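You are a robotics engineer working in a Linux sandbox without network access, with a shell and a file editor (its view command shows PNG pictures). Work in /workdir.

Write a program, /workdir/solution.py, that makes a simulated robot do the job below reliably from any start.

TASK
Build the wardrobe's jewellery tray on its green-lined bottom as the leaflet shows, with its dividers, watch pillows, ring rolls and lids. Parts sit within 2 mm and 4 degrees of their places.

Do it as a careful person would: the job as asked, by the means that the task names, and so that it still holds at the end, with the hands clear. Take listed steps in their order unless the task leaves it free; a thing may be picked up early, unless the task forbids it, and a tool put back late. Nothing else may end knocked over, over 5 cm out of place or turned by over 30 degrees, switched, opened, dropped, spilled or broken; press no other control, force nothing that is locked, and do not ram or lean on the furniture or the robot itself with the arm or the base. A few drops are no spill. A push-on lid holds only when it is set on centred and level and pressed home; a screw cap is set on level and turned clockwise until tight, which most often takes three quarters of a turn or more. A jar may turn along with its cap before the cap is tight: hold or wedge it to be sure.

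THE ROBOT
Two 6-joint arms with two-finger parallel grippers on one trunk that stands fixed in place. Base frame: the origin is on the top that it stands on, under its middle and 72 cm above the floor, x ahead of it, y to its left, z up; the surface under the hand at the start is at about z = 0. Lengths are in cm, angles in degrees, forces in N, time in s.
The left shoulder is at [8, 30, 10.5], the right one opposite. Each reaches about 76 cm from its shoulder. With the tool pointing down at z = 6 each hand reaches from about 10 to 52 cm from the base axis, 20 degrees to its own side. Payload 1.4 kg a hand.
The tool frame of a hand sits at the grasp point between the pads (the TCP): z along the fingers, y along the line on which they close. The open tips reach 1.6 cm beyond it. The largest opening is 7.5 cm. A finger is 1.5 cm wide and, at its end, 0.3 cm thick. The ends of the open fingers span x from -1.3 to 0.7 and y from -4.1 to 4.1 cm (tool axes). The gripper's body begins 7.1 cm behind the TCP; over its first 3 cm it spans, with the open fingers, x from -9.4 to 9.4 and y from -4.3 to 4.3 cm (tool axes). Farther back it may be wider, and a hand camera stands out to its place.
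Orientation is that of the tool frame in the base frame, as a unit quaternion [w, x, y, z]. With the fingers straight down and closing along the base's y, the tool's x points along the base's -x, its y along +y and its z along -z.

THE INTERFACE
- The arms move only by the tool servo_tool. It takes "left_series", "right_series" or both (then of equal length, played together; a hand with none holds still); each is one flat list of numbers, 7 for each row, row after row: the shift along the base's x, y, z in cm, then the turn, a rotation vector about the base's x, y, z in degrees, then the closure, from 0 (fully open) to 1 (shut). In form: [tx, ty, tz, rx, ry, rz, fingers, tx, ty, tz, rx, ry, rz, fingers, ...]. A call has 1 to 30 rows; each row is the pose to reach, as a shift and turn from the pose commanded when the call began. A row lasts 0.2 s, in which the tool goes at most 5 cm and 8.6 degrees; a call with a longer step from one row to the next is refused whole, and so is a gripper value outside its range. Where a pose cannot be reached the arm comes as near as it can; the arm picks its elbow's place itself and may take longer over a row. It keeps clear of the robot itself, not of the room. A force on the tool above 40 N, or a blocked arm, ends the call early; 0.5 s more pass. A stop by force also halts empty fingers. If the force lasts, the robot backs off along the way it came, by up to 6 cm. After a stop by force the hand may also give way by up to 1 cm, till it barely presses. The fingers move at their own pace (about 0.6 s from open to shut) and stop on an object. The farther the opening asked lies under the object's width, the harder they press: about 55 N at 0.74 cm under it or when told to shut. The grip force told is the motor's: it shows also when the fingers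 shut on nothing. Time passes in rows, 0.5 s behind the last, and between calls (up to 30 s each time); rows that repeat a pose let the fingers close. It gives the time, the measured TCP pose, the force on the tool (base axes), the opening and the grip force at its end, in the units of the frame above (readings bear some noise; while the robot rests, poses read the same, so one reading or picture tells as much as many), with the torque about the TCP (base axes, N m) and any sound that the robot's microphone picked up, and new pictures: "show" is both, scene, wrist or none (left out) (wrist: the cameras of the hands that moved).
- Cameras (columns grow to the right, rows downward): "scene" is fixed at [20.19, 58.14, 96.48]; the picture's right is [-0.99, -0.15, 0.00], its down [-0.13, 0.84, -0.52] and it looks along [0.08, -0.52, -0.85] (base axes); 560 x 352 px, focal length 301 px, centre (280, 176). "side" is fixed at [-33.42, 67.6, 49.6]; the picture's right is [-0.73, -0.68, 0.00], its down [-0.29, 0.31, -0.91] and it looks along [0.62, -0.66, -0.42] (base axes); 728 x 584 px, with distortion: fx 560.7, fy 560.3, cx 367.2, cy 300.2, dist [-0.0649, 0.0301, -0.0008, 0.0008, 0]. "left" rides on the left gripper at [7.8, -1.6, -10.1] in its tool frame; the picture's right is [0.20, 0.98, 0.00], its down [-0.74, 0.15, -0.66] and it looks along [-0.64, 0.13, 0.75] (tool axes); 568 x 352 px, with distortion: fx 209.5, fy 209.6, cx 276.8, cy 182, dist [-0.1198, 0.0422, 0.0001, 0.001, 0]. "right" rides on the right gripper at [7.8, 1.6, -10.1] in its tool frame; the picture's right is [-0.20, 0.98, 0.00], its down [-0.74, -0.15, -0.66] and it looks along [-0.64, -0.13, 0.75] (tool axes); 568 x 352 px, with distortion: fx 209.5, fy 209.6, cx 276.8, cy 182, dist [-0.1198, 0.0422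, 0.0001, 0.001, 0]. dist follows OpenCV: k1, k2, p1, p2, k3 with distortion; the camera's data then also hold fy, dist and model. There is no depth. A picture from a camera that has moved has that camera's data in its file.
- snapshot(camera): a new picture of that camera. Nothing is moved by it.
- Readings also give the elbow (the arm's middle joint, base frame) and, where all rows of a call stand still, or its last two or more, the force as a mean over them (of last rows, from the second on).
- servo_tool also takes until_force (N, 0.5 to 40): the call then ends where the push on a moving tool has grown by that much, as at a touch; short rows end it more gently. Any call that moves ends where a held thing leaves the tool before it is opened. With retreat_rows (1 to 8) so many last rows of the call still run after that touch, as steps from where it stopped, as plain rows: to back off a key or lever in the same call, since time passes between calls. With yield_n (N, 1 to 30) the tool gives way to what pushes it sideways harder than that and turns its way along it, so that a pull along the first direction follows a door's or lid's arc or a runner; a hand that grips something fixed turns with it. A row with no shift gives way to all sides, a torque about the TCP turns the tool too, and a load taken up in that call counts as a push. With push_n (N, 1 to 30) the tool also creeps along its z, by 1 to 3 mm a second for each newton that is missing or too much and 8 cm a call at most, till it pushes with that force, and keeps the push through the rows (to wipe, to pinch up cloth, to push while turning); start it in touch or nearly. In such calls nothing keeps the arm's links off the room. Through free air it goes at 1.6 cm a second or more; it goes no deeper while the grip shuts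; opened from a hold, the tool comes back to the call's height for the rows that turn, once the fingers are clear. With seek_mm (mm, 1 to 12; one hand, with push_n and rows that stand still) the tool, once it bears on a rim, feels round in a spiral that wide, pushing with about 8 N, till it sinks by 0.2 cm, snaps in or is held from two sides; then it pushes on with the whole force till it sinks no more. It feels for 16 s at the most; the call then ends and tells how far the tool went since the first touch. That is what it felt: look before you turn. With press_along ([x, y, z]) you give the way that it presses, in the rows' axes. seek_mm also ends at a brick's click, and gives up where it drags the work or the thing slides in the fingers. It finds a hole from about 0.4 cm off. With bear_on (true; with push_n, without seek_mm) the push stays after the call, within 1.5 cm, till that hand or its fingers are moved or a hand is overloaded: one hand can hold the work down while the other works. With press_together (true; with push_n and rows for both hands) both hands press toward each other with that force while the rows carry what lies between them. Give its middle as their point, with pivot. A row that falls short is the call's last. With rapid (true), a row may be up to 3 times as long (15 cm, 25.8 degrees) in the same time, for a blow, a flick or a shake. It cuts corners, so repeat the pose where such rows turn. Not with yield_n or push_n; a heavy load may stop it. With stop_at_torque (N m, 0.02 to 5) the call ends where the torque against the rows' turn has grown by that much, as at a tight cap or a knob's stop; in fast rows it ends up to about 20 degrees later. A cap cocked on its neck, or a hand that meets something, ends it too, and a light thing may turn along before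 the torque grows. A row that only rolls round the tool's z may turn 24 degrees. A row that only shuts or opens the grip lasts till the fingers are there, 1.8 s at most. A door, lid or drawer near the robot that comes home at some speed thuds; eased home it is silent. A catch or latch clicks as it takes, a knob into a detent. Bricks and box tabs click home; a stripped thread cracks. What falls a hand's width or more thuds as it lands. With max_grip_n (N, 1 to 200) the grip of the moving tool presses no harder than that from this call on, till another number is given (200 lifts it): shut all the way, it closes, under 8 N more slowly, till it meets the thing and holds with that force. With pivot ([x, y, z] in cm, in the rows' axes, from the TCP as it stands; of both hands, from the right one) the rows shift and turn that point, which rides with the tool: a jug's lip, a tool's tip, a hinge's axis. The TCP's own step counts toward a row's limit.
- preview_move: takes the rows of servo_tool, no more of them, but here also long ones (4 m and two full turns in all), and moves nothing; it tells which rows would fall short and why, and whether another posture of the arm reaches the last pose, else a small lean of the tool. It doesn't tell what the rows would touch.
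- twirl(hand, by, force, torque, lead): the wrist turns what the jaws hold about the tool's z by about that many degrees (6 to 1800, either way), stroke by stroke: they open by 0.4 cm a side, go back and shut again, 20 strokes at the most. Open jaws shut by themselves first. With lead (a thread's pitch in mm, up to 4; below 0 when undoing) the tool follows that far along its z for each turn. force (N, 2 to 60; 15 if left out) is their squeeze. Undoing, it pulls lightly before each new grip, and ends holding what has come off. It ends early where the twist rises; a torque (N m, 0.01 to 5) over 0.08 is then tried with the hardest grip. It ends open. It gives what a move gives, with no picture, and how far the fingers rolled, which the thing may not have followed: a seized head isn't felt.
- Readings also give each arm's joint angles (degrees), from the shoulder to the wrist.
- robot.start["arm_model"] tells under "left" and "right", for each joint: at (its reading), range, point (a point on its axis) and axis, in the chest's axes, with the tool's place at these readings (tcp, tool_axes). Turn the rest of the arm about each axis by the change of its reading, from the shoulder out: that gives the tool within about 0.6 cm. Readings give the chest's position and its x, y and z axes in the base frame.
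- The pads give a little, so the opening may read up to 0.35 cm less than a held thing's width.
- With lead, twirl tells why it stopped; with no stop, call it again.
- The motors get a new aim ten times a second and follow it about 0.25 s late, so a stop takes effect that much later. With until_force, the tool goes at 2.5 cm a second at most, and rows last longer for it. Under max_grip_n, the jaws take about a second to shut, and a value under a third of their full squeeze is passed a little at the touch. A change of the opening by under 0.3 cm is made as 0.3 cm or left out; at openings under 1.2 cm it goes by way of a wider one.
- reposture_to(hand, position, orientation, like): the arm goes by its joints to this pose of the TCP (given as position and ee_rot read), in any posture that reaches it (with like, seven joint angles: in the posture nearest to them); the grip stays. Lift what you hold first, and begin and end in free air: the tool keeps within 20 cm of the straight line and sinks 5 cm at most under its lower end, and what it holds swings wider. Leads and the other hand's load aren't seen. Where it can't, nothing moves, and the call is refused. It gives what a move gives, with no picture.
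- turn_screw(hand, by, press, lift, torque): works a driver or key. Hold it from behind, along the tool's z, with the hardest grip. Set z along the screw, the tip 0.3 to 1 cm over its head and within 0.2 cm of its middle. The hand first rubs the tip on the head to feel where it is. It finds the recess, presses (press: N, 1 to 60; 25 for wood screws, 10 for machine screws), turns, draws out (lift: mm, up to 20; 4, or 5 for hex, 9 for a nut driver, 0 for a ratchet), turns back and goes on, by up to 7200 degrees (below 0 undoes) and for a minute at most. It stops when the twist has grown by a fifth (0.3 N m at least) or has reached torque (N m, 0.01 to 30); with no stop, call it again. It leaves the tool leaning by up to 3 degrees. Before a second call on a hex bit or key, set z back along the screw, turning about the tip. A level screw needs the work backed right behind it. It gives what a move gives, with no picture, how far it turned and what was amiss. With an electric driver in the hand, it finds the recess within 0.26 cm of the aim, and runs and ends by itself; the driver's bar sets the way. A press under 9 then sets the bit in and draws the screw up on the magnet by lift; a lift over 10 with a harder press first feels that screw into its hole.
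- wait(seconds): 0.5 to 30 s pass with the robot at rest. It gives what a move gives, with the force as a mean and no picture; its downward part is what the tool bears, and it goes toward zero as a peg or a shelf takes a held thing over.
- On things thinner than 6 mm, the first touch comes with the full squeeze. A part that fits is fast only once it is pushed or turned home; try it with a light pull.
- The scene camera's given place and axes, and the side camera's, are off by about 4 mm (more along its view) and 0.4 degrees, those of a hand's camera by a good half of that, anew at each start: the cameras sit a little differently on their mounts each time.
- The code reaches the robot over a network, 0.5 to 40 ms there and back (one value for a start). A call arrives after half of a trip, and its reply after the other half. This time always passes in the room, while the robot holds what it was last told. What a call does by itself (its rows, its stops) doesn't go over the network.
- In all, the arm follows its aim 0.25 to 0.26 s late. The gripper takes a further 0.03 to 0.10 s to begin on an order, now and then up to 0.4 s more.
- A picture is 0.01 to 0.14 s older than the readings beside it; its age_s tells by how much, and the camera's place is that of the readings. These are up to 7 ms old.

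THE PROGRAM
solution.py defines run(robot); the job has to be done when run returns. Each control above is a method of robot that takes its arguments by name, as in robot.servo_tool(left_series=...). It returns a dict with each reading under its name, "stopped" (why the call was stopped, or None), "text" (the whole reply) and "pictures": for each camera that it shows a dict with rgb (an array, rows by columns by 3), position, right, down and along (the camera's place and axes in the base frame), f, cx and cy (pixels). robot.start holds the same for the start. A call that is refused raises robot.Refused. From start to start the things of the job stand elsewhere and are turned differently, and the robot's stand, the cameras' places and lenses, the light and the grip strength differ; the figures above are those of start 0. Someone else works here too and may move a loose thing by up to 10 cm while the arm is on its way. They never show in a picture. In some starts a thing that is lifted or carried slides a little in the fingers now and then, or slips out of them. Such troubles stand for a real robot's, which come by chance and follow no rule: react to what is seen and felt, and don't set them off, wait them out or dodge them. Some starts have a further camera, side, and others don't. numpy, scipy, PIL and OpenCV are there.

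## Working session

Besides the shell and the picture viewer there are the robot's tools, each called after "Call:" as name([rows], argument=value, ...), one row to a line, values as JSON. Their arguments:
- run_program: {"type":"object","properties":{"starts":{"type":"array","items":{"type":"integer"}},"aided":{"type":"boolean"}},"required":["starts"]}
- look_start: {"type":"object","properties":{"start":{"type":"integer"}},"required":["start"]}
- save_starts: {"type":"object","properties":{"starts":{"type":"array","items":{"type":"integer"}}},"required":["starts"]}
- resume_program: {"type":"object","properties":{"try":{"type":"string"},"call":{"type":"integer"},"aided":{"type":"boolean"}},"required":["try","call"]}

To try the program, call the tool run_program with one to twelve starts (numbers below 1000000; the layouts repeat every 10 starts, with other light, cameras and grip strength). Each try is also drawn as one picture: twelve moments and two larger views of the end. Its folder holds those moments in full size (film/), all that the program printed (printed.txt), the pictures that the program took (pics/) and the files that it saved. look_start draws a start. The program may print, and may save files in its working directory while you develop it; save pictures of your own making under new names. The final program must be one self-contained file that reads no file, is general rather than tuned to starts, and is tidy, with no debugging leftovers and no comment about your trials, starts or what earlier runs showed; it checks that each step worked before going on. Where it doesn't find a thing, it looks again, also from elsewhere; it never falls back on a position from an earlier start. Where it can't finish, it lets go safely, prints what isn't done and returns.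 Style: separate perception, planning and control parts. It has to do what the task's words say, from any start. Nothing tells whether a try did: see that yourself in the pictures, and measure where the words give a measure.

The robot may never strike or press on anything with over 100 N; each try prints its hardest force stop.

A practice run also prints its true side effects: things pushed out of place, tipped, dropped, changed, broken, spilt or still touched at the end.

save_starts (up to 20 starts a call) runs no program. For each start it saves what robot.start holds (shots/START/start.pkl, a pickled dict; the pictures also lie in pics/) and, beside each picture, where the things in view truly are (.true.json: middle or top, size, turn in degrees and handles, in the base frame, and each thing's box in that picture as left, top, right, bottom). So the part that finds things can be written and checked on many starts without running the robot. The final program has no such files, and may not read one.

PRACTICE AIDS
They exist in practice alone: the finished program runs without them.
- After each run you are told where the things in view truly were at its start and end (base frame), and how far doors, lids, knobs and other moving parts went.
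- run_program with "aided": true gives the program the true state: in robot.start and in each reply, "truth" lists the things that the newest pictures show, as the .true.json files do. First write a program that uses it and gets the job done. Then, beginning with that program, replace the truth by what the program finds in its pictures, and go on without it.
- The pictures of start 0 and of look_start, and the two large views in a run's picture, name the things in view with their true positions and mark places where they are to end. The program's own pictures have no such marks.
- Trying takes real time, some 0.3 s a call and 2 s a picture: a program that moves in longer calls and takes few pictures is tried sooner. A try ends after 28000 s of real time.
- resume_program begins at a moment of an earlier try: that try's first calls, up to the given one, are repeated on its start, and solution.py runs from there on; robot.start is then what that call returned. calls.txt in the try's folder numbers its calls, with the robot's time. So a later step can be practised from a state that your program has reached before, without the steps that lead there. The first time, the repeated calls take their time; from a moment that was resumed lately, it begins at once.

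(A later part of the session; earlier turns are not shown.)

```bash
cd /workdir; cat src/65_fitting.py
```

```text
# ======================================================================================
# Control: leading a held part into its seat
# ======================================================================================

# The boards whose grooves take the ends of a board.
MATES = {SHORT_WALL: LONG_WALL, LONG_DIVIDER: SHORT_WALL, SHORT_DIVIDER: LONG_WALL}


def sway(count, radius):
    """Circles, as complex numbers, of ten rows each; they swell at first and die away at last."""
    rows = np.arange(count)
    return radius * np.interp(rows, (0, 5, count - 8, count - 1), (0, 1, 1, 0)) \
        * np.exp(.2j * np.pi * rows)


class Fitting:
    """What fitting a board and fitting a block have in common."""

    def __init__(self, arm, seat):
        self.arm, self.seat, self.tracker = arm, seat, arm.tracker
        self.body, self.entry = arm.load, ENTRY[arm.load.kind]

    def arrive(self, T):
        """Carries the part over the tray and makes sure that the tray is still there."""
        tray = self.tracker.tray
        self.arm.travel_over(T, (2, 1))
        self.tracker.unsettle(tray, .1)
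        support = self.arm.check_hold()
        if pooled([support[body] for body in support if tray in (body, body.parent)]).share < .45:
            self.tracker.unsettle(tray, 1)
            raise Trouble('the tray is not where it was')

    def hover(self, tool, times):
        for _ in range(times):
            self.arm.settle_at(tool())
            self.arm.check_hold(.01)

    def push(self, poses):
        self.arm.lead(poses)
        self.tracker.unsettle(self.tracker.tray, .04)
        self.arm.check_hold(.03)

    def repeat(self, attempt, times):
        """Makes ever bolder attempts until one works."""
        if not any(attempt(boldness) for boldness in range(times)):
            raise Trouble(f'the {self.body.kind} does not go in')

    def height(self):
        return rise(self.body.kind, self.body.pose, self.tracker.tray.pose @ self.seat)

    def finish(self, home=True):
        """Lets the part go. It is expected to lie in its seat then, or else to stand high in it."""
        arm, tray = self.arm, self.tracker.tray
        arm.relax()
        height = 0 if home else self.height()
        spread = np.array([.06, .06, .04 + height / 2] + [6 / self.body.shape.size[X]] * 3)
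        arm.let_go(tray, 1)
        self.tracker.put(self.body, shift(z=height) @ self.seat,
                         spread * (1 + (self.body.kind in CUSHIONS)), tray)
        arm.withdraw(4)


class BoardFitting(Fitting):
    """Starts the end of a board that the camera sees, then the other, and pushes it home. An
    end that meets the rim of its groove or the top of its pin is swayed until it sinks."""

    def __init__(self, arm, seat):
        super().__init__(arm, seat)
        self.on_pins = self.body.kind == LONG_WALL
        self.near = np.sign(self.body.value[X, X])
        self.half = PINS[-1, X] if self.on_pins else self.body.shape.size[X] / 2
        self.slope, self.short = (.8, 0) if self.on_pins else (1.4, -.15)

    def target(self):
        """The seat in the base frame, moved to where the grooves for it have come to be."""
        seat = self.seat
        mates = [b for b in self.tracker.all(MATES.get(self.body.kind)) if b.place is not None]
        if mates:
            ends = apply(seat, grid((-self.half, self.half), (0,), (self.entry,)))
            mates = [min(mates, key=lambda b: norm(b.place[:3, 3] - end)) for end in ends]
            a, b = (apply(mate.value @ inv(mate.place), end) for mate, end in zip(mates, ends))
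            seat = flat(*(a + b)[:2] / 2, seat[Z, 3], np.degrees(np.arctan2(*(b - a)[1::-1])))
        return self.tracker.tray.pose @ seat

    def tool(self, depths, along=0, across=(0, 0)):
        """The tool's pose at which the near and the far end are so deep in, and so far aside."""
        tilt, yaw = (np.degrees(np.arcsin(self.near * (a - b) / 2 / self.half))
                     for a, b in (depths, across))
        part = shift(self.near * (self.half + along), across[0], self.entry - depths[0]) \
            @ turn(Z, yaw) @ turn(Y, tilt) @ shift(-self.near * self.half)
        return self.target() @ part @ inv(self.body.value)

    def dipped(self, depth, aside=0j):
        """The tool's pose with the near end at a depth, and the far end held higher."""
        return self.tool((depth, depth - self.slope), self.short + self.on_pins * aside.real,
                         (aside.imag, aside.imag))

    def depths(self):
        """How deep the near and the far end are in; one that is beside its pin is not in."""
        ends = apply(inv(self.target()) @ self.body.pose,
                     grid((self.near * self.half, -self.near * self.half), (0,), (0,)))
        return np.where(self.on_pins & (np.abs(ends[:, Y]) > .5), 0, self.entry - ends[:, Z])

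    def near_end_is_in(self):
        return self.depths()[0] > (.35 if self.on_pins else .65)

    def start_near_end(self, boldness):
        self.hover(lambda: self.dipped(-.7), 2)
        count = 29 if boldness == 0 else 56
        depths = np.interp(np.linspace(0, 1, count), (0, .1, .8, 1),
                           (-.7, -.2, .7, 1 if self.on_pins else 1.4))
        aside = sway(count, .1 + .16 * (boldness % 3))
        self.push([self.dipped(*row) for row in zip(depths, aside)])
        return self.near_end_is_in()

    def start_far_end(self, boldness):
        """In grooves the near end is kept against the back of its own, so that the far end clears."""
        if not self.near_end_is_in():
            self.repeat(self.start_near_end, 5)
        depths = np.interp(np.linspace(0, 1, 56), (0, .1, .7, 1),
                           (-.6, -.3, .8, 1.3 if self.on_pins else 1.9))
        aside = sway(56, .22 + .2 * boldness)
        along = np.interp(depths, (-.6, -.3, .6, 1), (self.short, *[.3 + .1 * boldness] * 2, 0)) \
            + np.interp(depths, (.6, 1), (0, .7)) * aside.real
        self.push([self.tool((max(d, .8 if self.on_pins else 1), d), a * (not self.on_pins), (0, s))
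                   for d, a, s in zip(depths, along, aside.imag)])
        if not self.on_pins and np.subtract(*self.depths()) > .35:
            self.note_far_end_on_rim()
        return self.depths().min() > (.4 if self.on_pins else 1.2)

    def note_far_end_on_rim(self):
        """A far end that lags lies on the rim, and has swung the board in the pads, which the
        camera hardly shows."""
        self.tracker.unsettle(self.body, 1, slide=.05)
        self.tracker.constrain(self.body, self.tracker.tray, [(-self.near * self.half, 0, 0)], Z,
                               WALL_TOP, .15)

    def push_home(self, boldness):
        """The board is home at its full depth, or near that once it goes no deeper."""
        before, beyond = self.depths().min(), self.entry + .8 + .5 * boldness
        depths = np.r_[np.linspace(before - .2, beyond, 12 + int(3 * self.entry)), [beyond] * 4]
        self.push([self.tool((d, d), s.real, (s.imag, s.imag))
                   for d, s in zip(depths, sway(len(depths), .08 + .15 * boldness))])
        after = self.depths().min()
        return after > self.entry - (.45 if boldness and after < before + .08 else .15)

    def run(self):
        """Tells whether the board went home. One that sticks is let go, since drawing it back
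        would lift the boards that it is wedged in."""
        self.arrive(self.dipped(-1.3))
        self.repeat(self.start_far_end, 4)
        home = False
        try:
            home = any(self.push_home(boldness) for boldness in range(3))
        finally:
            self.finish(home)
        return home


class BlockFitting(Fitting):
    """Lowers a cushion or a lid into its cell."""

    def tool(self, height, x=0, y=0):
        return self.tracker.tray.pose @ self.seat @ shift(x, y, height) @ inv(self.body.value)

    def outward(self):
        """Which way along its y the seat lies from the tray's middle."""
        return np.sign(self.seat[:2, 3] @ self.seat[:2, Y])

    def lower_cushion(self, boldness):
        """A cushion goes down until the fingers reach the dividers, and slides the rest. A roll
        ends against its divider, away from the other roll."""
        release, count = RELEASE[self.body.kind], 59 + 30 * (boldness > 0)
        heights = np.interp(np.linspace(0, 1, count), (0, .06, .8, .96),
                            (self.entry + .5, self.entry - .1, release, release - .9 - .8 * boldness))
        aside = sway(count, .22 + .14 * boldness)
        if self.body.kind == ROLL:
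            aside += 1j * self.outward() * np.interp(range(count), (count - 12, count - 4), (0, .15))
        self.push([self.tool(*row) for row in zip(heights, aside.real, aside.imag)])
        return self.height() < release + .5 + .15 * boldness

    def lower_lid(self, boldness):
        """A lid passes the wall's top with room, then goes down along the wall."""
        heights = np.interp(np.linspace(0, 1, 56), (0, .15, .3, .85, 1), (self.entry + .5, 1.1, .85, -.2, -.6))
        across = self.outward() * np.interp(heights, (.9, 1.1), (.2 + .1 * boldness, -.25))
        along = sway(56, .15 + .17 * boldness).real
        self.push([self.tool(*row) for row in zip(heights, along, across)])
        return self.height() < .35

    def lower(self, boldness):
        self.hover(lambda: self.tool(self.entry + .5), 2)
        return self.lower_lid(boldness) if self.body.kind == LID else self.lower_cushion(boldness)

    def run(self):
        """Tells whether the part went home."""
        self.arrive(self.tool(self.entry + 1.3))
        self.repeat(self.lower, 5)
        self.finish()
        return self.body.kind == LID


def press_home(arm, body, seat, grasp):
    """Presses on a part in its seat with the shut fingers, which are set as for a grasp. Tells
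    whether they find its top where it belongs."""
    tracker, tool, soft = arm.tracker, seat @ grasp.pose, body.kind in CUSHIONS
    tool[Z, 3] += seat[Z, 3] + body.shape.size[Z] - apply(tool, finger_points(0))[:, Z].min()
    above = shift(z=2.8 if soft else 1.5 + rise(body.kind, body.value, seat)) @ tool

    def height():
        tracker.refit(arm.view(), tracker.tray, (.03, .3))
        return (inv(tracker.tray.pose) @ arm.hand.pose - tool)[Z, 3]

    arm.opening = 0
    arm.travel_over(tracker.tray.pose @ above, (2, 1))
    for _ in range(2 - soft):
        height()
        arm.settle_at(tracker.tray.pose @ above)
    height()
    tracker.put(body, seat, [.03] * 3 + [.3] * 3, tracker.tray)
    for beyond in (1.2, 2.2, 3.2):
        arm.ease_to(tracker.tray.pose @ shift(z=-beyond) @ tool, .3, 4, touching=True)
        if (found := height()) < (.35 if soft else .2):
            break
    arm.ease_to(tracker.tray.pose @ shift(z=3) @ tool)
    return -.7 < found < (.7 if soft else .35)
```

```bash
cd /workdir; cat src/70_job.py; cat src/60_arm.py
```

```text
# ======================================================================================
# Control: looking around
# ======================================================================================

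# Points on the robot's left whose surroundings, with those on its right, cover the arms' reach.
LOOKOUTS = np.array([(14, 54, 0), (40, 42, 0), (42, 12, 0), (14, 12, 0)], float)


class Scout:
    """Moves the cameras about for the finder."""

    def __init__(self, robot, planner, arms):
        self.robot, self.planner, self.arms = robot, planner, arms
        self.tracker, self.finder = planner.tracker, Finder(planner.tracker)
        self.first_views = [self.tracker.view(*item) for item in robot.start['pictures'].items()]
        self.visited, self.surveyed = [], False

    def fixed_views(self):
        for arm in self.arms.values():
            arm.park()
        return [snapshot(self.robot, self.tracker, camera)
                for camera in self.tracker.cameras if camera not in SIDES]

    def look(self, side, target, radius, lowest, unlike):
        self.arms[other_side(side)].park()
        self.arms[side].travel(self.planner.viewpoint(side, target, radius, lowest, unlike))
        return self.arms[side].view()

    def tour(self, targets, radius, lowest):
        """A view of each point, by the nearer hand and from where it has not lately looked."""
        views = []
        for target in targets:
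            views.append(self.look(SIDES[int(target[Y] < 0)], target, radius, lowest, self.visited))
            self.visited = self.visited[-11:] + [views[-1].pose[:3, 3]]
        return views

    def tour_of_table(self):
        targets = np.vstack([LOOKOUTS, LOOKOUTS * (1, -1, 1)])
        on_table = cell_values(ndimage.binary_dilation(self.finder.table, iterations=20), targets)
        return self.tour(targets[on_table], 12, 18)

    def survey(self):
        """Finds everything for the first time."""
        for arm in self.arms.values():
            arm.travel(np.r_[arm.hand.joints[0], RAISED[1:]])
        views = self.first_views + self.fixed_views()
        self.finder.glance(views)
        views += self.tour_of_table()
        self.finder.first_look(views)
        self.finder.take_stock(views, [AT_REST])
        self.finder.glance(views)
        if self.tracker.lost(*KIT, *HOLDERS):
            self.finder.take_stock(views[-8:] + self.tour_of_table(), [AT_REST])
        self.surveyed = True

    def search(self, point):
        """Finds out what has changed around a point, and looks elsewhere for what is gone."""
        views, target = [], point.clip((10, -70, 0), (60, 70, 0))
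        for more in (lambda: self.tour([target] * 3, 11, 14) + self.fixed_views(),
                     self.tour_of_table):
            views += more()
            self.finder.sift(views, .5)
            if self.tracker.lost(*KIT, *HOLDERS):
                self.finder.take_stock(views, [AT_REST, TUMBLED])
            if not self.tracker.lost(*KIT):
                break


# ======================================================================================
# Control: the job
# ======================================================================================

MOST_STEPS, MOST_TROUBLES = 120, 25


class Builder:
    """Does, step by step, whatever brings the tray nearer to being done."""

    def __init__(self, robot):
        self.robot, self.tracker = robot, Tracker(robot.start)
        self.planner = Planner(self.tracker)
        self.arms = {side: Arm(robot, self.planner, side) for side in SIDES}
        self.scout = Scout(robot, self.planner, self.arms)
        self.finder = self.scout.finder
        self.focus, self.home = self.tracker.tray, set()
        self.troubles, self.setbacks, self.upset = 0, 0, False

    def jobs(self):
        """The kinds and places that are still empty, in the leaflet's order."""
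        return [(kind, place) for kind, places in PLACES.items() for place in places
                if not any(body.place is not None and norm((body.place - place)[:3, 3]) < .1
                           for body in self.tracker.all(kind))]

    def route(self, kind):
        places = [place for wanted, place in self.jobs() if wanted == kind]
        return Route(self.planner, self.finder.bare_table, kind, places)

    def confirm(self, arm, body, amounts):
        """Makes sure that a part is where it is thought to be. Tells whether it also lies the
        way round that it was thought to."""
        view = arm.view()
        if self.tracker.refit(view, body, amounts)[body].poor:
            if not body.parent:
                self.tracker.lose(body)
            raise Trouble(f'the {body.kind} is not where it was')
        return not (body.kind in BOARDS and body.parent is not self.tracker.tray
                    and self.finder.turn_right(body, [view]))

    def reach_for(self, arm, body, grasp):
        """Brings the open fingers round a part, unless it proves to lie another way round."""
        arm.opening, self.focus = grasp.opening, body
        before = grasp.pose @ shift(z=-5 if body.is_held else -grasp.depth)
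        arm.travel_over(body.pose @ before, () if body.is_held else (5, 3.5, 2, 1))
        if not self.confirm(arm, body, (.05, .4) if body.parent else (.4, 1.2)):
            return False
        for goal, tolerance in ((before, .4), (grasp.pose, .15)):
            for _ in range(3):
                arm.settle_at(body.pose @ goal)
                if not self.confirm(arm, body, (.02, .4)):
                    arm.withdraw(4)
                    return False
                if norm((inv(arm.hand.pose) @ body.pose @ goal)[:2, 3]) < tolerance:
                    break
        return True

    def has_room(self, side, body, grasp):
        """Whether a hand can come down on a part and lift it. Near the robot's own foot only
        the robot can tell."""
        arm, tool = self.arms[side], body.pose @ grasp.pose
        before, inward = tool @ shift(z=-grasp.depth), (arm.hand.chain.base - tool[:3, 3])[:2]
        q, margin = self.planner.reach(side, shift(*.7 * inward / norm(inward)) @ np.array(
            [shift(z=5) @ before, before, tool, shift(z=3.5) @ tool, shift(z=7) @ tool]))
        q = q[margin > 0]
        if not len(q) or self.planner.gaps(side, q, grasp.opening)[:, 3].min() > 2:
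            return True
        self.arms[other_side(side)].park()
        arm.travel(np.r_[np.clip(q[0, 0], -75, 75), RAISED[1:]])
        return arm.would_pass(q, grasp.opening)

    def take(self, side, body, grasp):
        arm = self.arms[side]
        self.arms[other_side(side)].park()
        if self.reach_for(arm, body, grasp):
            arm.close_on(body, grasp)
            arm.take_over(body)
            arm.lift()
            arm.check_hold()

    def take_one_of(self, route, bodies, choices=()):
        """Takes a part by the first choice that works, or in any way, or makes room to take it."""
        for choice in itertools.chain(choices, route.makeshifts(bodies, 2 * self.setbacks)):
            if self.has_room(*choice):
                return self.take(*choice)
        shove = plan_shove(route, self.finder.table, [body for body in bodies if not in_slot(body)])
        if not shove:
            raise Trouble(f'no {route.kind} is within reach')
        return self.shove(*shove)

    def shove(self, side, body, grasp, step):
        """Pushes a part along with the shut fingers; it then has to be found anew."""
        arm = self.arms[side]
        self.arms[other_side(side)].park()
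        arm.opening, self.focus = 0, body
        arm.travel_over(body.pose @ grasp.pose, (7, 6, 5, 3.5))
        self.confirm(arm, body, (.4, 1.2))
        arm.settle_at(body.pose @ grasp.pose)
        arm.ease_to(pose(step) @ arm.aim(), .4, 3, touching=True)
        arm.ease_to(pose(-step / norm(step)) @ arm.hand.pose)
        arm.lift()
        body.value = pose(step) @ body.value
        self.tracker.lose(body)
        self.upset = True

    def stand(self, arm, spot):
        """Sets a held part down on the table, even if it is unclear just how it is held."""
        body = arm.load
        arm.travel_over(spot @ inv(body.value), (5, 3.5, 2.2))
        arm.see_hold(.07)
        arm.settle_at(shift(z=.8) @ spot @ inv(body.value))
        arm.see_hold(.02)
        arm.ease_to(shift(z=-.4) @ spot @ inv(body.value), .3, 4, touching=True)
        arm.let_go(None, arm.grasp.opening - arm.grasp.width)
        feet = apply(inv(spot), spot[:3, 3] * (1, 1, 0) + grid((-2, 2), (-2, 2), (0,)))
        self.tracker.constrain(body, None, feet, Z, 0, .1)
        arm.withdraw(arm.grasp.depth + 1)
        self.confirm(arm, body, (.1, .5))

    def hand_over(self, giver, offer, grasp):
        body, taker = giver.load, self.arms[other_side(giver.side)]
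        giver.travel_over(offer @ inv(body.value), ())
        giver.settle_at(giver.aim())
        giver.check_hold()
        if self.reach_for(taker, body, grasp):
            taker.close_on(body, grasp)
            taker.take_over(body)
            giver.grip(giver.grasp.opening)
            giver.withdraw(5)
            taker.check_hold()

    def put_aside(self, arm):
        """Sets a held part down wherever there is room."""
        spot = self.route(arm.load.kind).any_spot(arm.side, arm.load, arm.hold(), arm.taken_from)
        self.stand(arm, arm.taken_from if spot is None else spot)

    def fit(self, arm, seat):
        body = arm.load
        self.home.discard(body)
        if (BoardFitting if body.kind in BOARDS else BlockFitting)(arm, seat).run():
            self.home.add(body)
            self.inspect(arm, body)
        self.setbacks = 0

    def inspect(self, arm, body):
        """Looks from another side whether a part, and all the others, sit in their places."""
        tracker = self.tracker
        view = self.scout.look(arm.side, (body.middle + tracker.tray.middle) / 2, 7, 12,
                               [tracker.cameras[arm.side].pose[:3, 3]])
        tracker.unsettle(tracker.tray, .05)
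        for part, seen in tracker.refit(view, body, (0, .3, .8)).items():
            if part.parent is tracker.tray and part.kind not in CUSHIONS:
                seat = tracker.seat_of(part)
                if seat is None or seen.expected * (.5 - seen.share) > 4 \
                        or part is body and seen.expected > 15 and seen.poor:
                    tracker.unsettle(part, .3)
                    raise Trouble(f'a {part.kind} does not sit in its place')
                if rise(part.kind, part.value, seat) > .3:
                    self.home.discard(part)

    def press(self, body):
        """Presses a part home, by the arm that is at hand if it can."""
        route = Route(self.planner, None, body.kind, [body.place])
        options = [(grasp.cost + 3 * arm.is_parked(), side, grasp) for side, arm in self.arms.items()
                   for grasp in route.fitting[side][:1]]
        self.home.add(body)
        if options:
            _, side, grasp = min(options, key=lambda option: option[0])
            self.arms[other_side(side)].park()
            self.focus = body
            if not press_home(self.arms[side], body, next(route.fittings(side, [grasp]))[1], grasp):
                self.tracker.lose(body)
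                raise Trouble(f'a {body.kind} does not lie in its place')
            if body.kind not in CUSHIONS:
                self.inspect(self.arms[side], body)

    def advance(self, arm, kind):
        """Brings a held part one step nearer to its place, or sets it down to take it anew."""
        body = arm.load
        self.arms[other_side(arm.side)].park()
        step = body.kind == kind and arm.setbacks < 2 \
            and self.route(kind).next_step(arm.side, body, arm.hold())
        if not step:
            self.setbacks += 1
            self.put_aside(arm)
        elif step.action == STAND:
            self.stand(arm, step.pose)
        elif step.action == PASS:
            self.hand_over(arm, step.pose, step.grasp)
        else:
            self.fit(arm, step.pose)

    def bring_tray_nearer(self):
        """Pulls the tray to where the arms reach its empty places, or first takes a part that
        lies in the way of that."""
        tray, loose = self.tracker.tray, [body for body in self.tracker.resting
                                          if body.kind in PLACES and not body.parent]
        pulls = (plan_pull(self.planner, self.finder.table, jobs, movable)
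                 for movable in ([], loose) for jobs in (self.jobs(), self.jobs()[:1]))
        pull = next(filter(None, pulls), None)
        if not pull:
            raise Trouble('the tray is out of reach')
        if pull.in_way:
            self.finder.reserve(tray.shape, pose(pull.step) @ tray.pose)
            self.take_one_of(self.route(pull.in_way[0].kind), pull.in_way[:1])
        else:
            self.pull_tray(pull.side, pull.wall, pull.grasp, pull.step)

    def pull_tray(self, side, wall, grasp, step):
        arm, tray = self.arms[side], self.tracker.tray
        self.arms[other_side(side)].park()
        self.reach_for(arm, wall, grasp)
        arm.close_on(wall, grasp)
        self.home.discard(wall)
        start, origin, way, drawn = arm.aim(), tray.middle, step / norm(step), 0
        try:
            while drawn < norm(step) + 5 and (rest := norm(step) - (tray.middle - origin) @ way) > .4:
                before, drawn = arm.hand.pose, drawn + np.clip(rest, 1, 3)
                arm.ease_to(pose(drawn * way) @ start, .3, 3, touching=True)
                tray.value = shift(*(arm.hand.pose - before)[:2, 3]) @ tray.value
                self.confirm(arm, tray, (.3, 1))
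        finally:
            arm.relax()
            arm.grip(arm.hand.opening + 1.5)
        arm.withdraw(4)
        self.confirm(arm, tray, (.1, .5))

    def recover(self):
        """Gets the hands clear and finds out how things lie now."""
        point = self.focus.middle
        for arm in sorted(self.arms.values(), key=lambda arm: arm.load is not None):
            arm.setbacks += 1
            arm.get_clear()
        self.scout.search(point)
        self.upset = False

    def unpressed(self):
        """The parts that lie in their seats but are not known to be home."""
        seated = [body for body in self.tracker.bodies if body.place is not None]
        self.home &= set(seated)
        return [body for body in seated if body not in self.home]

    def step(self):
        loaded = [arm for arm in self.arms.values() if arm.load]
        if self.unpressed() and not loaded:
            return self.press(self.unpressed()[0])
        kind, tray = self.jobs()[0][0], self.tracker.tray
        loose = [body for body in self.tracker.all(kind) if body.place is None]
        strays = [body for body in loose
                  if (np.abs(apply(inv(tray.pose), body.middle)) < tray.shape.size / 2)[:2].all()]
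        if not tray.known or not (loaded or loose):
            self.focus = self.tracker.lost(kind)[0] if tray.known else tray
            raise Trouble(f'a {self.focus.kind} is missing')
        if loaded:
            self.advance(loaded[0], kind)
        elif not self.route(kind).is_open():
            self.bring_tray_nearer()
        else:
            route, whim = self.route(kind), 2 * self.setbacks
            self.take_one_of(route, loose, itertools.chain(route.choices(strays, whim),
                                                           route.choices(loose, whim)))

    def build(self):
        for _ in range(MOST_STEPS):
            try:
                if not self.scout.surveyed:
                    self.scout.survey()
                if self.upset:
                    self.recover()
                self.tracker.note_places()
                if not self.jobs() and not self.unpressed():
                    return
                self.step()
            except Exception as trouble:
                print(f'Trouble: {trouble}.')
                self.troubles, self.setbacks, self.upset = self.troubles + 1, self.setbacks + 1, True
                if self.troubles > MOST_TROUBLES:
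                    return

    def clear_away(self):
        """Leaves the hands empty and out of the way."""
        for arm in self.arms.values():
            for action in (arm.get_clear, lambda: arm.load and self.put_aside(arm), arm.park):
                try:
                    action()
                except Exception as trouble:
                    print(f'Trouble: {trouble}.')


def run(robot):
    builder = Builder(robot)
    builder.build()
    builder.clear_away()
    undone = [kind for kind, _ in builder.jobs()]
    print(f'Not in place: {", ".join(undone)}.' if undone else 'The tray is built.')


# ======================================================================================
# Control: one arm
# ======================================================================================

ROW_SHIFT, ROW_TURN = 4.3, 7.5      # the longest step from one row to the next
GRIP_FORCE = {ROLL: 12, PILLOW: 12}

# Shaking the joints by this much from row to row frees them from their friction.
SHAKE = np.array([.6, 1.4, -1.4, .9, .8, .8])


def row_lengths(poses, start):
    """How far poses are from a start, in longest rows."""
    turns = Rotation.from_matrix(poses[:, :3, :3] @ start[:3, :3].T).magnitude()
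    return np.maximum(norm(poses[:, :3, 3] - start[:3, 3], axis=1) / ROW_SHIFT,
                      np.degrees(turns) / ROW_TURN)


def snapshot(robot, tracker, camera):
    return tracker.view(camera, robot.snapshot(camera=camera)['pictures'][camera])


class Arm:
    """Moves a tool to where it truly has to be, grips, and looks through its camera."""

    def __init__(self, robot, planner, side):
        self.robot, self.planner, self.side = robot, planner, side
        self.tracker, self.hand = planner.tracker, planner.tracker.hands[side]
        self.commanded, self.opening = read_pose(robot.start, side), self.hand.opening
        self.grasp, self.taken_from, self.setbacks = None, None, 0

    @property
    def load(self):
        return self.tracker.held_by(self.side)

    def posture(self):
        """The posture last commanded."""
        return self.hand.chain.inverse(self.commanded)

    def aim(self):
        """The true pose that the last command stands for."""
        return self.hand.pose_at(self.posture())

    def series(self, poses, opening):
        """The rows that lead from the commanded pose through some poses."""
        closure = np.clip(1 - opening / FULL_OPENING, 0, 1)
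        rows = [np.r_[difference(T, self.commanded), closure] for T in poses]
        return {self.side + '_series': np.ravel(rows).tolist()}

    def play(self, postures, touching=False, **options):
        """Runs through postures, a row for each or more where it takes that."""
        poses, last = [], self.commanded
        for T in self.hand.chain.forward(np.clip(postures, *(self.hand.chain.limits + (.2, -.2)).T)):
            count = int(row_lengths(T[None], last)[0] - 1e-3) + 1
            poses += list(between(last, T, np.linspace(0, 1, count + 1)[1:]))
            last = T
        while poses:
            turns = [norm(difference(T, self.commanded)[3:]) for T in poses[:30]]
            count = (np.maximum.accumulate(turns) < 120).sum()
            reply = self.robot.servo_tool(**self.series(poses[:count], self.opening), show='none',
                                          **options)
            self.tracker.follow(reply, touching)
            self.commanded, poses = poses[count - 1], poses[count:]
            if reply['stopped'] or 'out of reach' in reply['text']:
                self.commanded = read_pose(reply, self.side)
                raise Trouble(f'the {self.side} arm was stopped: {reply["stopped"] or "out of reach"}')

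    def would_pass(self, postures, opening):
        """Whether the robot says that it would let the arm go to and through some postures."""
        way = self.planner.path(self.side, postures[0])
        way = np.vstack([way[np.linspace(0, len(way) - 1, 20).astype(int)], postures[1:]])
        reply = self.robot.preview_move(**self.series(self.hand.chain.forward(way), opening))
        return 'fall short' not in reply['text']

    def postures_for(self, poses):
        q, margin = self.planner.reach(self.side, np.asarray(poses))
        if margin.min() < -.8:
            raise Trouble(f'the {self.side} arm does not reach')
        return q

    def travel(self, goal):
        """Goes to a posture by a clear way."""
        way = self.planner.path(self.side, goal)
        poses, last, stops = self.hand.chain.forward(way), self.commanded, []
        while not stops or stops[-1] < len(way) - 1:
            first = stops[-1] + 1 if stops else 0
            pace = min(1, .3 + .25 * len(stops), .3 + .06 * (len(way) - first))
            within = np.cumsum(row_lengths(poses[first:], last) > pace) == 0
            stops.append(first + max(0, within.sum() - 1))
            last = poses[stops[-1]]
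        self.play(way[stops])

    def travel_over(self, T, heights):
        """Goes by a clear way to above a pose, by the first of some heights that it reaches."""
        self.travel(self.postures_for(self.planner.highest(self.side, T, heights)))

    def is_parked(self):
        return np.abs(self.hand.joints - self.planner.rest(self.side)).max() < 5

    def park(self):
        if not self.is_parked():
            self.travel(self.planner.rest(self.side))

    def lead(self, poses, touching=True):
        """Leads the tool through poses, a row for each, with the joints shaken loose."""
        q = self.postures_for(poses)
        swings = np.linspace(*(.7, .4) if touching else (1, .25), len(q)) * (-1) ** np.arange(len(q))
        self.play(np.vstack([q + np.outer(swings, SHAKE), q[-1]]), touching)

    def ease_to(self, T, pace=.8, rows_to_settle=1, touching=False):
        """Goes straight to a pose, by so many cm a row."""
        step = difference(T, self.aim())
        count = 1 + int(max(norm(step[:3]), norm(step[3:]) / 4) / pace)
        shares = np.r_[np.linspace(0, 1, count + 1)[1:], np.ones(rows_to_settle)]
        self.lead(between(self.aim(), T, shares), touching)

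    def settle_at(self, T):
        """Comes to rest at a pose in free air; later commands make up for how far it fell short."""
        self.ease_to(T, rows_to_settle=8)
        self.commanded = self.hand.chain.forward(.4 * self.posture() + .6 * self.hand.joints)

    def relax(self):
        """Stops pressing on whatever the hand touches."""
        self.ease_to(self.hand.pose, rows_to_settle=3, touching=True)

    def lift(self, heights=(7, 6, 5, 3.5, 2.2)):
        self.ease_to(self.planner.highest(self.side, self.aim(), heights))

    def withdraw(self, distance):
        """Draws the fingers back along themselves, as far as the arm allows."""
        self.ease_to(self.planner.first_reached(self.side, [
            self.aim() @ shift(z=-share * distance) for share in (1, .8, .6, .4, 0)]))

    def grip(self, opening, **options):
        self.opening = min(opening, FULL_OPENING)
        self.play([self.posture()] * 4, **options)

    def view(self):
        return snapshot(self.robot, self.tracker, self.side)

    def close_on(self, body, grasp):
        """Grips a part that is between the fingers."""
        soft = body.kind in GRIP_FORCE
        self.grip(0, max_grip_n=GRIP_FORCE.get(body.kind, 200))
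        if abs(self.hand.opening - grasp.width + .15) > (.9 if soft else .35):
            raise Trouble(f'the fingers missed the {body.kind}')
        self.grasp, self.taken_from, self.setbacks = grasp, body.pose, 0

    def take_over(self, body):
        """Takes the gripped part as moving with the hand, and as lying square between the pads."""
        on_knob = body.kind == LID and self.grasp.use != PASS
        self.tracker.attach(body, self.hand, [.1, .5, .05, 5, .5, .5 if on_knob else 4])
        between_pads = [(0, 0, 0), (0, 0, 4)] if on_knob else \
            apply(squared(self.grasp).pose, [(0, 0, 2), (-4, 0, -2), (4, 0, -2)])
        askew = np.median(np.abs(self.grasp.pose[:3, Y]))
        self.tracker.constrain(body, self.hand, between_pads, Y, 0,
                               .08 + 1.5 * askew if body.kind in CUSHIONS else .015)
        body.place = None

    def hold(self):
        """The grasp as it has turned out."""
        return self.grasp._replace(pose=inv(self.load.value))

    def is_empty(self):
        return self.hand.opening < self.grasp.width / 2

    def see_hold(self, slip):
        """Looks how the part lies between the fingers now, where it may have slipped so far."""
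        if self.is_empty():
            raise Trouble(f'the {self.load.kind} has slipped out')
        return self.tracker.refit(self.view(), self.load, (slip, .3, 1))

    def check_hold(self, slip=.07):
        """Makes sure that it is known how the part lies between the fingers."""
        support = self.see_hold(slip)
        if support[self.load].poor:
            raise Trouble(f'the {self.load.kind} has shifted in the fingers')
        return support

    def let_go(self, parent, spare):
        """Opens the fingers by so much; the part then stays with another frame, or with none."""
        self.tracker.attach(self.load, parent, [.1, .1, .2, 1, 1, 1])
        self.grip(self.hand.opening + spare)

    def get_clear(self):
        """Gets out of whatever the hand was at, with its part if it still has it."""
        self.grip(self.opening)
        if self.load and self.is_empty():
            self.tracker.lose(self.load)
        if not self.load and self.opening == 0:
            self.grip(self.hand.opening + 1)
        if self.load:
            self.lift()
        elif not self.is_parked():
            self.withdraw(4)
```

```bash
cd /workdir; cat src/00_head.py src/10_kit.py; cat src/50_planner.py
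```

```text
"""Builds the jewellery tray with two arms.

The file has four parts: models (geometry, the kit, the arms), perception (finding and
tracking things in the pictures), planning (grasps and paths) and control (the moves
and the job). Lengths are in cm, angles in degrees, and poses are 4 x 4 matrices.
"""
import itertools
from collections import namedtuple
from functools import cache, cached_property
from types import SimpleNamespace

import cv2
import numpy as np
from scipy import ndimage
from scipy.spatial import ConvexHull
from scipy.spatial.distance import cdist
from scipy.spatial.transform import Rotation

SIDES = ('left', 'right')
X, Y, Z = range(3)
norm = np.linalg.norm


class Trouble(Exception):
    """A step did not work out."""


def other_side(side):
    return SIDES[1 - SIDES.index(side)]


# ======================================================================================
# Models: poses
# ======================================================================================

def rot(vector):
    return cv2.Rodrigues(np.radians(np.asarray(vector, float)))[0]


def rotvec(matrix):
    return Rotation.from_matrix(matrix).as_rotvec(degrees=True)


def pose(position=(0, 0, 0), rotation=np.eye(3)):
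    T = np.eye(4)
    T[:3, :3], T[:3, 3] = rotation, position
    return T


def shift(x=0, y=0, z=0):
    return pose((x, y, z))


def turn(axis, angles):
    """The rotation about one axis, for one angle or for an array of them."""
    angles = np.radians(angles)
    i, j = (axis + 1) % 3, (axis + 2) % 3
    T = np.zeros(np.shape(angles) + (4, 4))
    T[..., axis, axis] = T[..., 3, 3] = 1
    T[..., i, i] = T[..., j, j] = np.cos(angles)
    T[..., j, i] = np.sin(angles)
    T[..., i, j] = -T[..., j, i]
    return T


def flat(x, y, z, yaw):
    return shift(x, y, z) @ turn(Z, yaw)


def inv(T):
    return np.linalg.inv(T)


def apply(T, points):
    return np.asarray(points, float) @ T[:3, :3].T + T[:3, 3]


def apply_each(poses, points):
    return points @ np.swapaxes(poses[..., :3, :3], -1, -2) + poses[..., None, :3, 3]


def nudge(T, step):
    """Shifts a pose and turns it about its own origin, both in its parent's axes."""
    return pose(T[:3, 3] + step[:3], rot(step[3:]) @ T[:3, :3])


def difference(A, B):
    """The step that nudges pose B onto pose A."""
    return np.r_[A[:3, 3] - B[:3, 3], rotvec(A[:3, :3] @ B[:3, :3].T)]


def between(A, B, shares):
    """Poses on the straight way from A to B."""
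    step = difference(B, A)
    return np.array([nudge(A, share * step) for share in shares])


def screws(axes, origin):
    """Turns a nudge in these axes about this origin into a twist about the base origin."""
    return np.block([[axes, np.radians(np.cross(origin, axes.T).T)], [np.zeros((3, 3)), axes]])


def heading(T):
    return np.degrees(np.arctan2(T[1, 0], T[0, 0]))


def is_upright(T):
    return T[Z, Z] > .8


def grid(*axes):
    return np.array(list(itertools.product(*axes)), float)


HALF_TURN = turn(Z, 180)


# ======================================================================================
# Models: the kit
# ======================================================================================

TABLE, WALNUT, GREEN, PINE, RED, CREAM, BRASS, UNKNOWN = range(8)


class Solid:
    """A convex piece of one material; a smooth one has no edges but its outline."""

    def __init__(self, cloud, material, smooth=False):
        hull = ConvexHull(cloud)
        self.material, self.smooth = material, smooth
        self.cloud = hull.points[hull.vertices]
        self.planes = np.unique(hull.equations.round(5), axis=0)
        self.low, self.high = self.cloud.min(0), self.cloud.max(0)

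    def distance(self, points):
        """How far points are outside a box or a wedge; below zero inside."""
        beyond = points @ self.planes[:, :3].T + self.planes[:, 3]
        return norm(np.maximum(beyond, 0), axis=-1) + np.minimum(beyond.max(-1), 0)


def box(x, y, z, material):
    """A box from three ranges; a single number is a size about the origin."""
    return Solid(grid(*[(-r / 2, r / 2) if np.isscalar(r) else r for r in (x, y, z)]), material)


def peg(x, y, rings, material):
    angles = np.linspace(0, 2 * np.pi, 16, endpoint=False)
    return Solid([(x + r * np.cos(a), y + r * np.sin(a), z) for r, z in rings for a in angles],
                 material, smooth=True)


def cushion(size, radius, material):
    corner = np.array([v for v in grid(*[(0, .42, 1)] * 3) if v.max() == 1])
    corner = np.array(size) / 2 - radius + radius * corner / norm(corner, axis=1)[:, None]
    cloud = np.vstack([corner * signs for signs in grid(*[(-1, 1)] * 3)])
    return Solid(cloud + (0, 0, size[Z] / 2), material, smooth=True)


def between_cuts(length, cuts):
    """What is left of a length after cuts (middle, width) on both sides of its middle."""
    ends = sorted(s * middle + e * width / 2 for middle, width in cuts
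                  for s in (-1, 1) for e in (-1, 1))
    ends = [-length / 2, *ends, length / 2]
    return list(zip(ends[::2], ends[1::2]))


class Shape:
    """Solids that form one thing, and fewer that bound it for the arms to keep clear of."""

    def __init__(self, solids, bounds=None):
        self.solids = solids
        self.low = np.min([s.low for s in solids], 0)
        self.high = np.max([s.high for s in solids], 0)
        self.size, self.middle = self.high - self.low, (self.high + self.low) / 2
        self.bounds = bounds or [box(*zip(self.low, self.high), UNKNOWN)]

    def distance(self, points):
        return np.min([bound.distance(points) for bound in self.bounds], 0)

    @cached_property
    def edges(self, spacing=.3):
        """Rows of point and step along those edges that the joined boxes still have."""
        boxes = [s for s in self.solids if len(s.cloud) == 8 and s.material != UNKNOWN]
        rows = [np.zeros((0, 6))]
        for solid, axis, corner in itertools.product(boxes, range(3), grid((0, 1), (0, 1))):
            size, across = solid.high - solid.low, [(axis + 1) % 3, (axis + 2) % 3]
            if size[axis] < .2:
                continue
            count = max(2, int(size[axis] / spacing))
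            step = np.eye(3)[axis] * size[axis] / count
            points = solid.low + np.outer(np.arange(count) + .5, step)
            points[:, across] += corner * size[across]
            around = np.full((4, count), -1)
            for materials, side in zip(around, ((-1, -1), (1, -1), (1, 1), (-1, 1))):
                probe = points.copy()
                probe[:, across] += .004 * np.array(side)
                for other in boxes:
                    materials[((probe > other.low) & (probe < other.high)).all(1)] = other.material
            a, b, c, d = around
            level = ((a == b) & (c == d)) | ((a == d) & (b == c))
            rows.append(np.c_[points, np.tile(step, (count, 1))][~level & (around.min(0) < 0)])
        return np.unique(np.vstack(rows).round(4), axis=0)

    def corners(self):
        return grid(*zip(self.low, self.high))

    @cached_property
    def skin(self):
        """Points on the edges of the bounding box."""
        corners = self.corners()
        return np.vstack([np.linspace(a, b, 2 + int(norm(a - b) / 1.2))
                          for a, b in itertools.combinations(corners, 2) if (a != b).sum() == 1])


def wall(length, thickness, grooves):
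    back, cut, front = -thickness / 2, thickness / 2 - .4, thickness / 2
    return [box(length, (back, cut), (0, 4.5), WALNUT)] + \
        [box(x, (cut, front), (0, 4.5), WALNUT) for x in between_cuts(length, grooves)]


def divider(length, notch_at, whole, notched):
    return [box(length, .6, whole, PINE)] + \
        [box(x, .6, notched, PINE) for x in between_cuts(length, [(notch_at, .68)])]


SLOTS, SLOT_FLOOR = (-6.75, -2.25, 2.25, 6.75), .9


def holder(length):
    """A plate with two combs; the boards stand in them along its x."""
    rails = [sorted(s * np.array([length / 2 - 2.3, length / 2 - .8])) for s in (-1, 1)]
    teeth = between_cuts(17.5, [(y, 1) for y in SLOTS if y > 0])
    plate = box(length, 17.5, (0, .6), PINE)
    return Shape([plate] + [box(x, 17.5, (.6, .9), PINE) for x in rails]
                 + [box(x, y, (.9, 2.1), PINE) for x in rails for y in teeth],
                 bounds=[plate] + [box(x, 17.5, (.6, 2.1), PINE) for x in rails])


FLOOR, WALL_TOP, DIVIDER_TOP = .9, 5.4, 4.5     # heights in the tray's frame
PINS = grid((-8.5, 8.5), (-8.9, 8.9), (FLOOR + .9,))


def lined_bottom():
    plate, lining = box(27, 19, (0, FLOOR), WALNUT), box(23.7, 16.5, (FLOOR, FLOOR + .04), GREEN)
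    pins = [peg(x, y, [(.3, FLOOR), (.3, top - .15), (.18, top)], PINE) for x, y, top in PINS]
    return Shape([plate, lining] + pins,
                 bounds=[plate] + [box(*zip(pin.low, pin.high), PINE) for pin in pins])


BOTTOM, LONG_WALL, SHORT_WALL, LONG_DIVIDER, SHORT_DIVIDER, ROLL, PILLOW, LID = KIT = (
    'bottom', 'long wall', 'short wall', 'long divider', 'short divider', 'ring roll',
    'watch pillow', 'lid')
LONG_HOLDER, SHORT_HOLDER = HOLDERS = 'long holder', 'short holder'
LEAFLET = 'leaflet'
BOARDS = (LONG_WALL, SHORT_WALL, LONG_DIVIDER, SHORT_DIVIDER)
CUSHIONS = (ROLL, PILLOW)
HELD_IN = dict(zip(BOARDS, HOLDERS * 2))

# Each origin is under the thing's middle; x is along its length and grooves face +y.
SHAPES = {kind: Shape(solids) for kind, solids in {
    LONG_WALL: wall(27, 1.2, [(12.4, 1.08), (4.2, .68)]),
    SHORT_WALL: wall(17.32, 1, [(2.9, .68)]),
    LONG_DIVIDER: divider(24.52, 4.2, (0, 1.8), (1.8, 3.6)),
    SHORT_DIVIDER: divider(17.32, 2.9, (1.8, 3.6), (0, 1.8)),
    ROLL: [cushion((7.6, 2.5, 3.2), .83, RED)],
    PILLOW: [cushion((7.2, 5, 3.8), 1.1, CREAM)],
    LID: [box(7.66, 4.95, (0, .6), WALNUT), box(8.3, 4.95, (.6, 1), WALNUT),
          peg(0, 0, [(.6, 1), (.6, 2.6)], BRASS)],
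}.items()}
EASEL = [Solid([(x, y, z) for x in (-21, 21) for y, z in ((-11.75, 0), (11.75, 0), (8, 23.6),
                                                          (11.75, 23.6))], UNKNOWN)]
SHAPES.update({BOTTOM: lined_bottom(), LONG_HOLDER: holder(20), SHORT_HOLDER: holder(14),
               LEAFLET: Shape(EASEL, EASEL)})


def marks(*groups):
    return np.vstack([np.c_[grid(*where), np.tile(normal, (len(grid(*where)), 1))]
                      for *where, normal in groups])


# Points in the grooves, notches and holes that tell which way round a board is, each with the
# normal of its face.
MARKS = {
    LONG_WALL: marks(((-12.4, -4.2, 4.2, 12.4), (.6,), (.7, 2.2, 3.8), (0, 1, 0)),
                     ((-12.4, -4.2, 4.2, 12.4), (.42,), (4.5,), (0, 0, 1)),
                     ((-12.4, -4.2, 4.2, 12.4), (.42,), (0,), (0, 0, -1)),
                     ((-8.5, 8.5), (-.1, 0, .1), (0,), (0, 0, -1))),
    SHORT_WALL: marks(((-2.9, 2.9), (.5,), (.7, 2.2, 3.8), (0, 1, 0)),
                      ((-2.9, 2.9), (.32,), (4.5,), (0, 0, 1)),
                      ((-2.9, 2.9), (.32,), (0,), (0, 0, -1))),
    LONG_DIVIDER: marks(*[((-4.2, 4.2), (.3 * s,), (2.4, 3), (0, s, 0)) for s in (-1, 1)]),
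    SHORT_DIVIDER: marks(*[((-2.9, 2.9), (.3 * s,), (.6, 1.2), (0, s, 0)) for s in (-1, 1)]),
}


def pair(x, y, z, yaw):
    return [flat(x, y, z, yaw), flat(-x, -y, z, yaw + 180)]


# The places in the tray's frame, in the leaflet's order.
PLACES = {
    LONG_WALL: pair(0, -8.9, FLOOR, 0),
    SHORT_WALL: pair(12.4, 0, FLOOR, 90),
    LONG_DIVIDER: pair(0, -2.9, FLOOR, 0),
    SHORT_DIVIDER: pair(4.2, 0, FLOOR, 90),
    ROLL: pair(0, -1.28, FLOOR, 0),
    PILLOW: pair(8.2, 0, FLOOR, 0),
    LID: pair(0, -5.75, DIVIDER_TOP - .6, 0),
}

# How far above its place a part first meets the tray.
ENTRY = {LONG_WALL: .9, SHORT_WALL: 4.5, LONG_DIVIDER: 4.5, SHORT_DIVIDER: 4.5,
         ROLL: 3.6, PILLOW: 4.5, LID: 1.5}


def seats(kind, places):
    """The poses that a part may have in some places; a wall has its grooves inward."""
    ways = [np.eye(4)] if kind in (LONG_WALL, SHORT_WALL) else [np.eye(4), HALF_TURN]
    return [place @ way for place in places for way in ways]


def seat_of(kind, T):
    """The seat in which a part lies, going by its pose in the tray's frame, or None. A board
    may still stand high in it."""
    corners, slack = SHAPES[kind].corners(), .7 if kind in CUSHIONS else .35
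    for seat in seats(kind, PLACES[kind]):
        errors = apply(T, corners) - apply(seat, corners)
        errors[:, Z] -= errors[:, Z].clip(-.3, .8 * ENTRY[kind] * (kind in BOARDS))
        if norm(errors, axis=1).max() < slack:
            return seat
    return None


def rise(kind, T, seat):
    """How far the highest corner of a part's underside is above a seat."""
    return apply(inv(seat) @ T, SHAPES[kind].corners()[::2])[:, Z].max()


# ======================================================================================
# Planning: clear postures and paths
# ======================================================================================

LIMIT_MARGIN = 2.5      # degrees kept from the joint limits
STRAY = np.array([12, 10, 12, 12, 6, 35])       # how far the joints stray on a detour
CRUISING_HEIGHT = 8     # above all things that may have come to lie on the table unseen


def parked(side):
    """Postures in which an arm is turned away from the other, the best first."""
    return RAISED + np.outer((60, 75, 45, 90), np.eye(6)[0]) * (-1 if side == 'left' else 1)


def along_way(stops):
    """Postures, at most two degrees apart, along a way through some stops."""
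    return np.vstack([np.linspace(a, b, 2 + int(np.abs(b - a).max() / 2))[1:]
                      for a, b in zip(stops, stops[1:])])


class Planner:
    """Finds postures and paths that are clear, on the tracker's picture of the room."""

    def __init__(self, tracker):
        self.tracker, self.rng = tracker, np.random.default_rng(0)

    def distance(self, points, skip=()):
        """How far points are from the nearest thing that no hand holds."""
        least = np.full(points.shape[:-1], 99.)
        low, high = points.reshape(-1, 3).min(0), points.reshape(-1, 3).max(0)
        for body in self.tracker.resting:
            if body not in skip:
                middle = body.middle
                if norm(middle - middle.clip(low, high)) < norm(body.shape.size) / 2 + 9:
                    least = np.minimum(least, body.shape.distance(apply(inv(body.pose), points)))
        return least

    def balls(self, side, q, opening, load=None):
        """Centres and radii of all that moves with an arm; load is the points of a held part."""
        hand = self.tracker.hands[side]
        points = finger_points(opening) if load is None else np.vstack([finger_points(opening), load])
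        return np.concatenate([hand.balls_at(q), apply_each(hand.pose_at(q), points)], -2), \
            np.r_[BALL_RADII, np.zeros(len(points))]

    def load_of(self, side):
        body = self.tracker.held_by(side)
        return apply(body.value, body.shape.skin) if body else None

    def partner_of(self, side):
        """The balls of the other arm, as it stands."""
        other = self.tracker.hands[other_side(side)]
        return np.c_[self.balls(other.side, other.joints, other.opening, self.load_of(other.side))]

    def gaps(self, side, q, opening, load=None, skip=(), partner=None):
        """For each posture: how far the arm is from things, how far its fingers and load are,
        how high all that is over the table, and how far it is from where the robot would stop
        it for meeting itself. Unless its balls are given, the other arm is taken as parked."""
        centres, radii = self.balls(side, q, opening, load)
        stand, hand, arm = np.searchsorted(LINK_BALLS[:, 0], (2, 6, 7))
        room = self.distance(centres[:, stand:], skip) - radii[stand:]
        own = norm(centres[:, hand:, None] - centres[:, None, :stand], axis=3) - radii[:stand] - 1
        foot = FOOT.distance(centres[:, hand:] - self.tracker.hands[side].chain.base)
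        if partner is None:
            partner = np.c_[self.balls(other_side(side), parked(other_side(side))[0], FULL_OPENING)]
        fixed = np.vstack([MAST_BALLS, partner])
        others = (cdist(centres.reshape(-1, 3), fixed[:, :3]) - fixed[:, 3] - .5).min(1)
        others = others.reshape(len(q), -1)
        others[:, hand:] = np.min([others[:, hand:], own.min(2), foot], 0)
        return np.c_[room[:, :arm - stand].min(1), room[:, arm - stand:].min(1),
                     (centres[..., Z] - radii)[:, stand:].min(1), (others - radii).min(1)]

    def present_gaps(self, side, q):
        return self.gaps(side, q, self.tracker.hands[side].opening, self.load_of(side), (),
                         self.partner_of(side))

    def reach(self, side, poses):
        """The joint readings for tool poses, and their margins from the limits."""
        hand = self.tracker.hands[side]
        q = hand.readings_for(np.asarray(poses))
        return q, hand.chain.margin(q)

    def first_reached(self, side, poses):
        """The first of some tool poses that an arm reaches, or else the last."""
        return poses[np.r_[self.reach(side, poses)[1][:-1] > LIMIT_MARGIN, True].argmax()]

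    def highest(self, side, T, heights):
        """The tool pose raised by the first of these heights that the arm reaches."""
        return self.first_reached(side, [shift(z=height) @ T for height in (*heights, 0)])

    def ranked(self, side, poses, costs, least=LIMIT_MARGIN + .5):
        """Of candidates with some tool poses each: (cost, index, postures) of those that the arm
        reaches, the most comfortable first."""
        if not len(poses):
            return []
        q, margin = self.reach(side, poses)
        margin = margin.min(1)
        costs = costs + 8 / np.maximum(margin, 1) + np.abs(q[:, 0, 4] - 90) / 60 \
            + np.maximum(0, np.abs(q[:, 0, 0]) - 90) / 8
        return [(costs[i], i, q[i]) for i in np.argsort(costs) if margin[i] > least]

    def detours(self, start, goal):
        """The straight way, and random ways round and above it, the shortest first."""
        ways = [np.array([start, goal])]
        for wildness in np.linspace(.1, 1, 260):
            shares = np.sort(self.rng.uniform(-.1, 1.1, self.rng.integers(1, 4)).clip(0, 1))
            stops = start + np.outer(shares, goal - start)
            stops += self.rng.uniform(0, 1) * (RAISED - stops) * (0, 1, 1, 1, 1, 0)
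            stops += wildness * self.rng.normal(size=stops.shape) * STRAY
            ways.append(np.vstack([start, stops, goal]))
        return sorted(ways, key=lambda way: norm(np.diff(way.T).T * (1, 1, 1, .6, .6, .4), axis=1).sum())

    def varied(self, way):
        """A way with some of its stops moved at random, and with more stops if it had few."""
        while len(way) < 6:
            longest = np.abs(np.diff(way, axis=0)).max(1).argmax()
            way = np.insert(way, longest + 1, way[longest:longest + 2].mean(0), 0)
        moved = np.r_[0, self.rng.random(len(way) - 2) < .5, 0]
        return way + np.outer(moved, self.rng.random() * self.rng.normal(size=6) * STRAY)

    def path(self, side, goal):
        """Postures from the present one to the goal: the shortest clear way of many tried. If
        none is clear, the best of them is varied until it is."""
        hand = self.tracker.hands[side]
        ways = self.detours(hand.joints, goal)
        ends = ways[0][[0, -1]]
        at_ends = self.present_gaps(side, ends)

        def lack(q):
            """By what share postures miss the gaps wanted, which grow away from the ends."""
            away = np.abs(q[:, None] - ends).max(2, keepdims=True)
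            wanted = np.minimum((3, 3, CRUISING_HEIGHT, 2.5), (at_ends + away / 12).min(1) - .2)
            missing = ((wanted - self.present_gaps(side, q)) / np.maximum(wanted, .5)).max(1)
            return .8 * missing.max() + .2 * missing.clip(0).mean()

        best, kept, least = [], ways[0], np.inf
        for trial in range(1500):
            way = ways[trial] if trial < len(ways) else self.varied(kept)
            if (hand.chain.margin(way[1:-1]) > LIMIT_MARGIN).all():
                q = along_way(way)
                if lack(q[::4]) + len(q) / 400 < least and (cost := lack(q) + len(q) / 400) < least:
                    best, kept, least = q, way, cost
            if least - len(best) / 400 < .04 + (trial > len(ways)) * trial / 2500:
                return best
        raise Trouble(f'there is no clear way for the {side} arm')

    def rest(self, side):
        """A posture in which an arm is out of the other's way."""
        q = parked(side)
        return q[np.argmax(np.minimum(self.gaps(side, q, FULL_OPENING).min(1), 4))]

    def viewpoint(self, side, target, radius, lowest, unlike=()):
        """A posture, with the fingers above a height, from which a hand's camera sees the
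        surroundings of a point closely and steeply, and not from where it has before."""
        hand, lens = self.tracker.hands[side], self.tracker.lenses[side]
        azimuth = np.degrees(np.arctan2(*(target - hand.chain.base)[1::-1])).clip(-100, 100)
        q = self.rng.uniform((-45 - azimuth, -45, 40, 55, 30, -112),
                             (45 - azimuth, 50, 135, 84, 150, 112), (5000, 6))
        tools = hand.pose_at(q)
        fine = (tools[:, Z, 3] > lowest) & (hand.chain.margin(q) > LIMIT_MARGIN) & (np.abs(q[:, 0]) < 95)
        q, cameras = q[fine], tools[fine] @ self.tracker.cameras[side].value
        points = target + radius * grid(*[np.linspace(-1, 1, 4)] * 2, (0,))
        rays = cameras[:, None, :3, 3] - points
        merit = (lens.shows(apply_each(inv(cameras), points)) * rays[..., Z] ** 2
                 / norm(rays, axis=2) ** 3).mean(1)
        for place in unlike:
            merit *= np.minimum(1, norm(cameras[:, :3, 3] - place, axis=1) / 20)
        q = q[np.argsort(-merit / (1 + np.abs(q - hand.joints).sum(1) / 2000))[:60]]
        return q[np.argmax(np.minimum(self.present_gaps(side, q).min(1), 4))]
```

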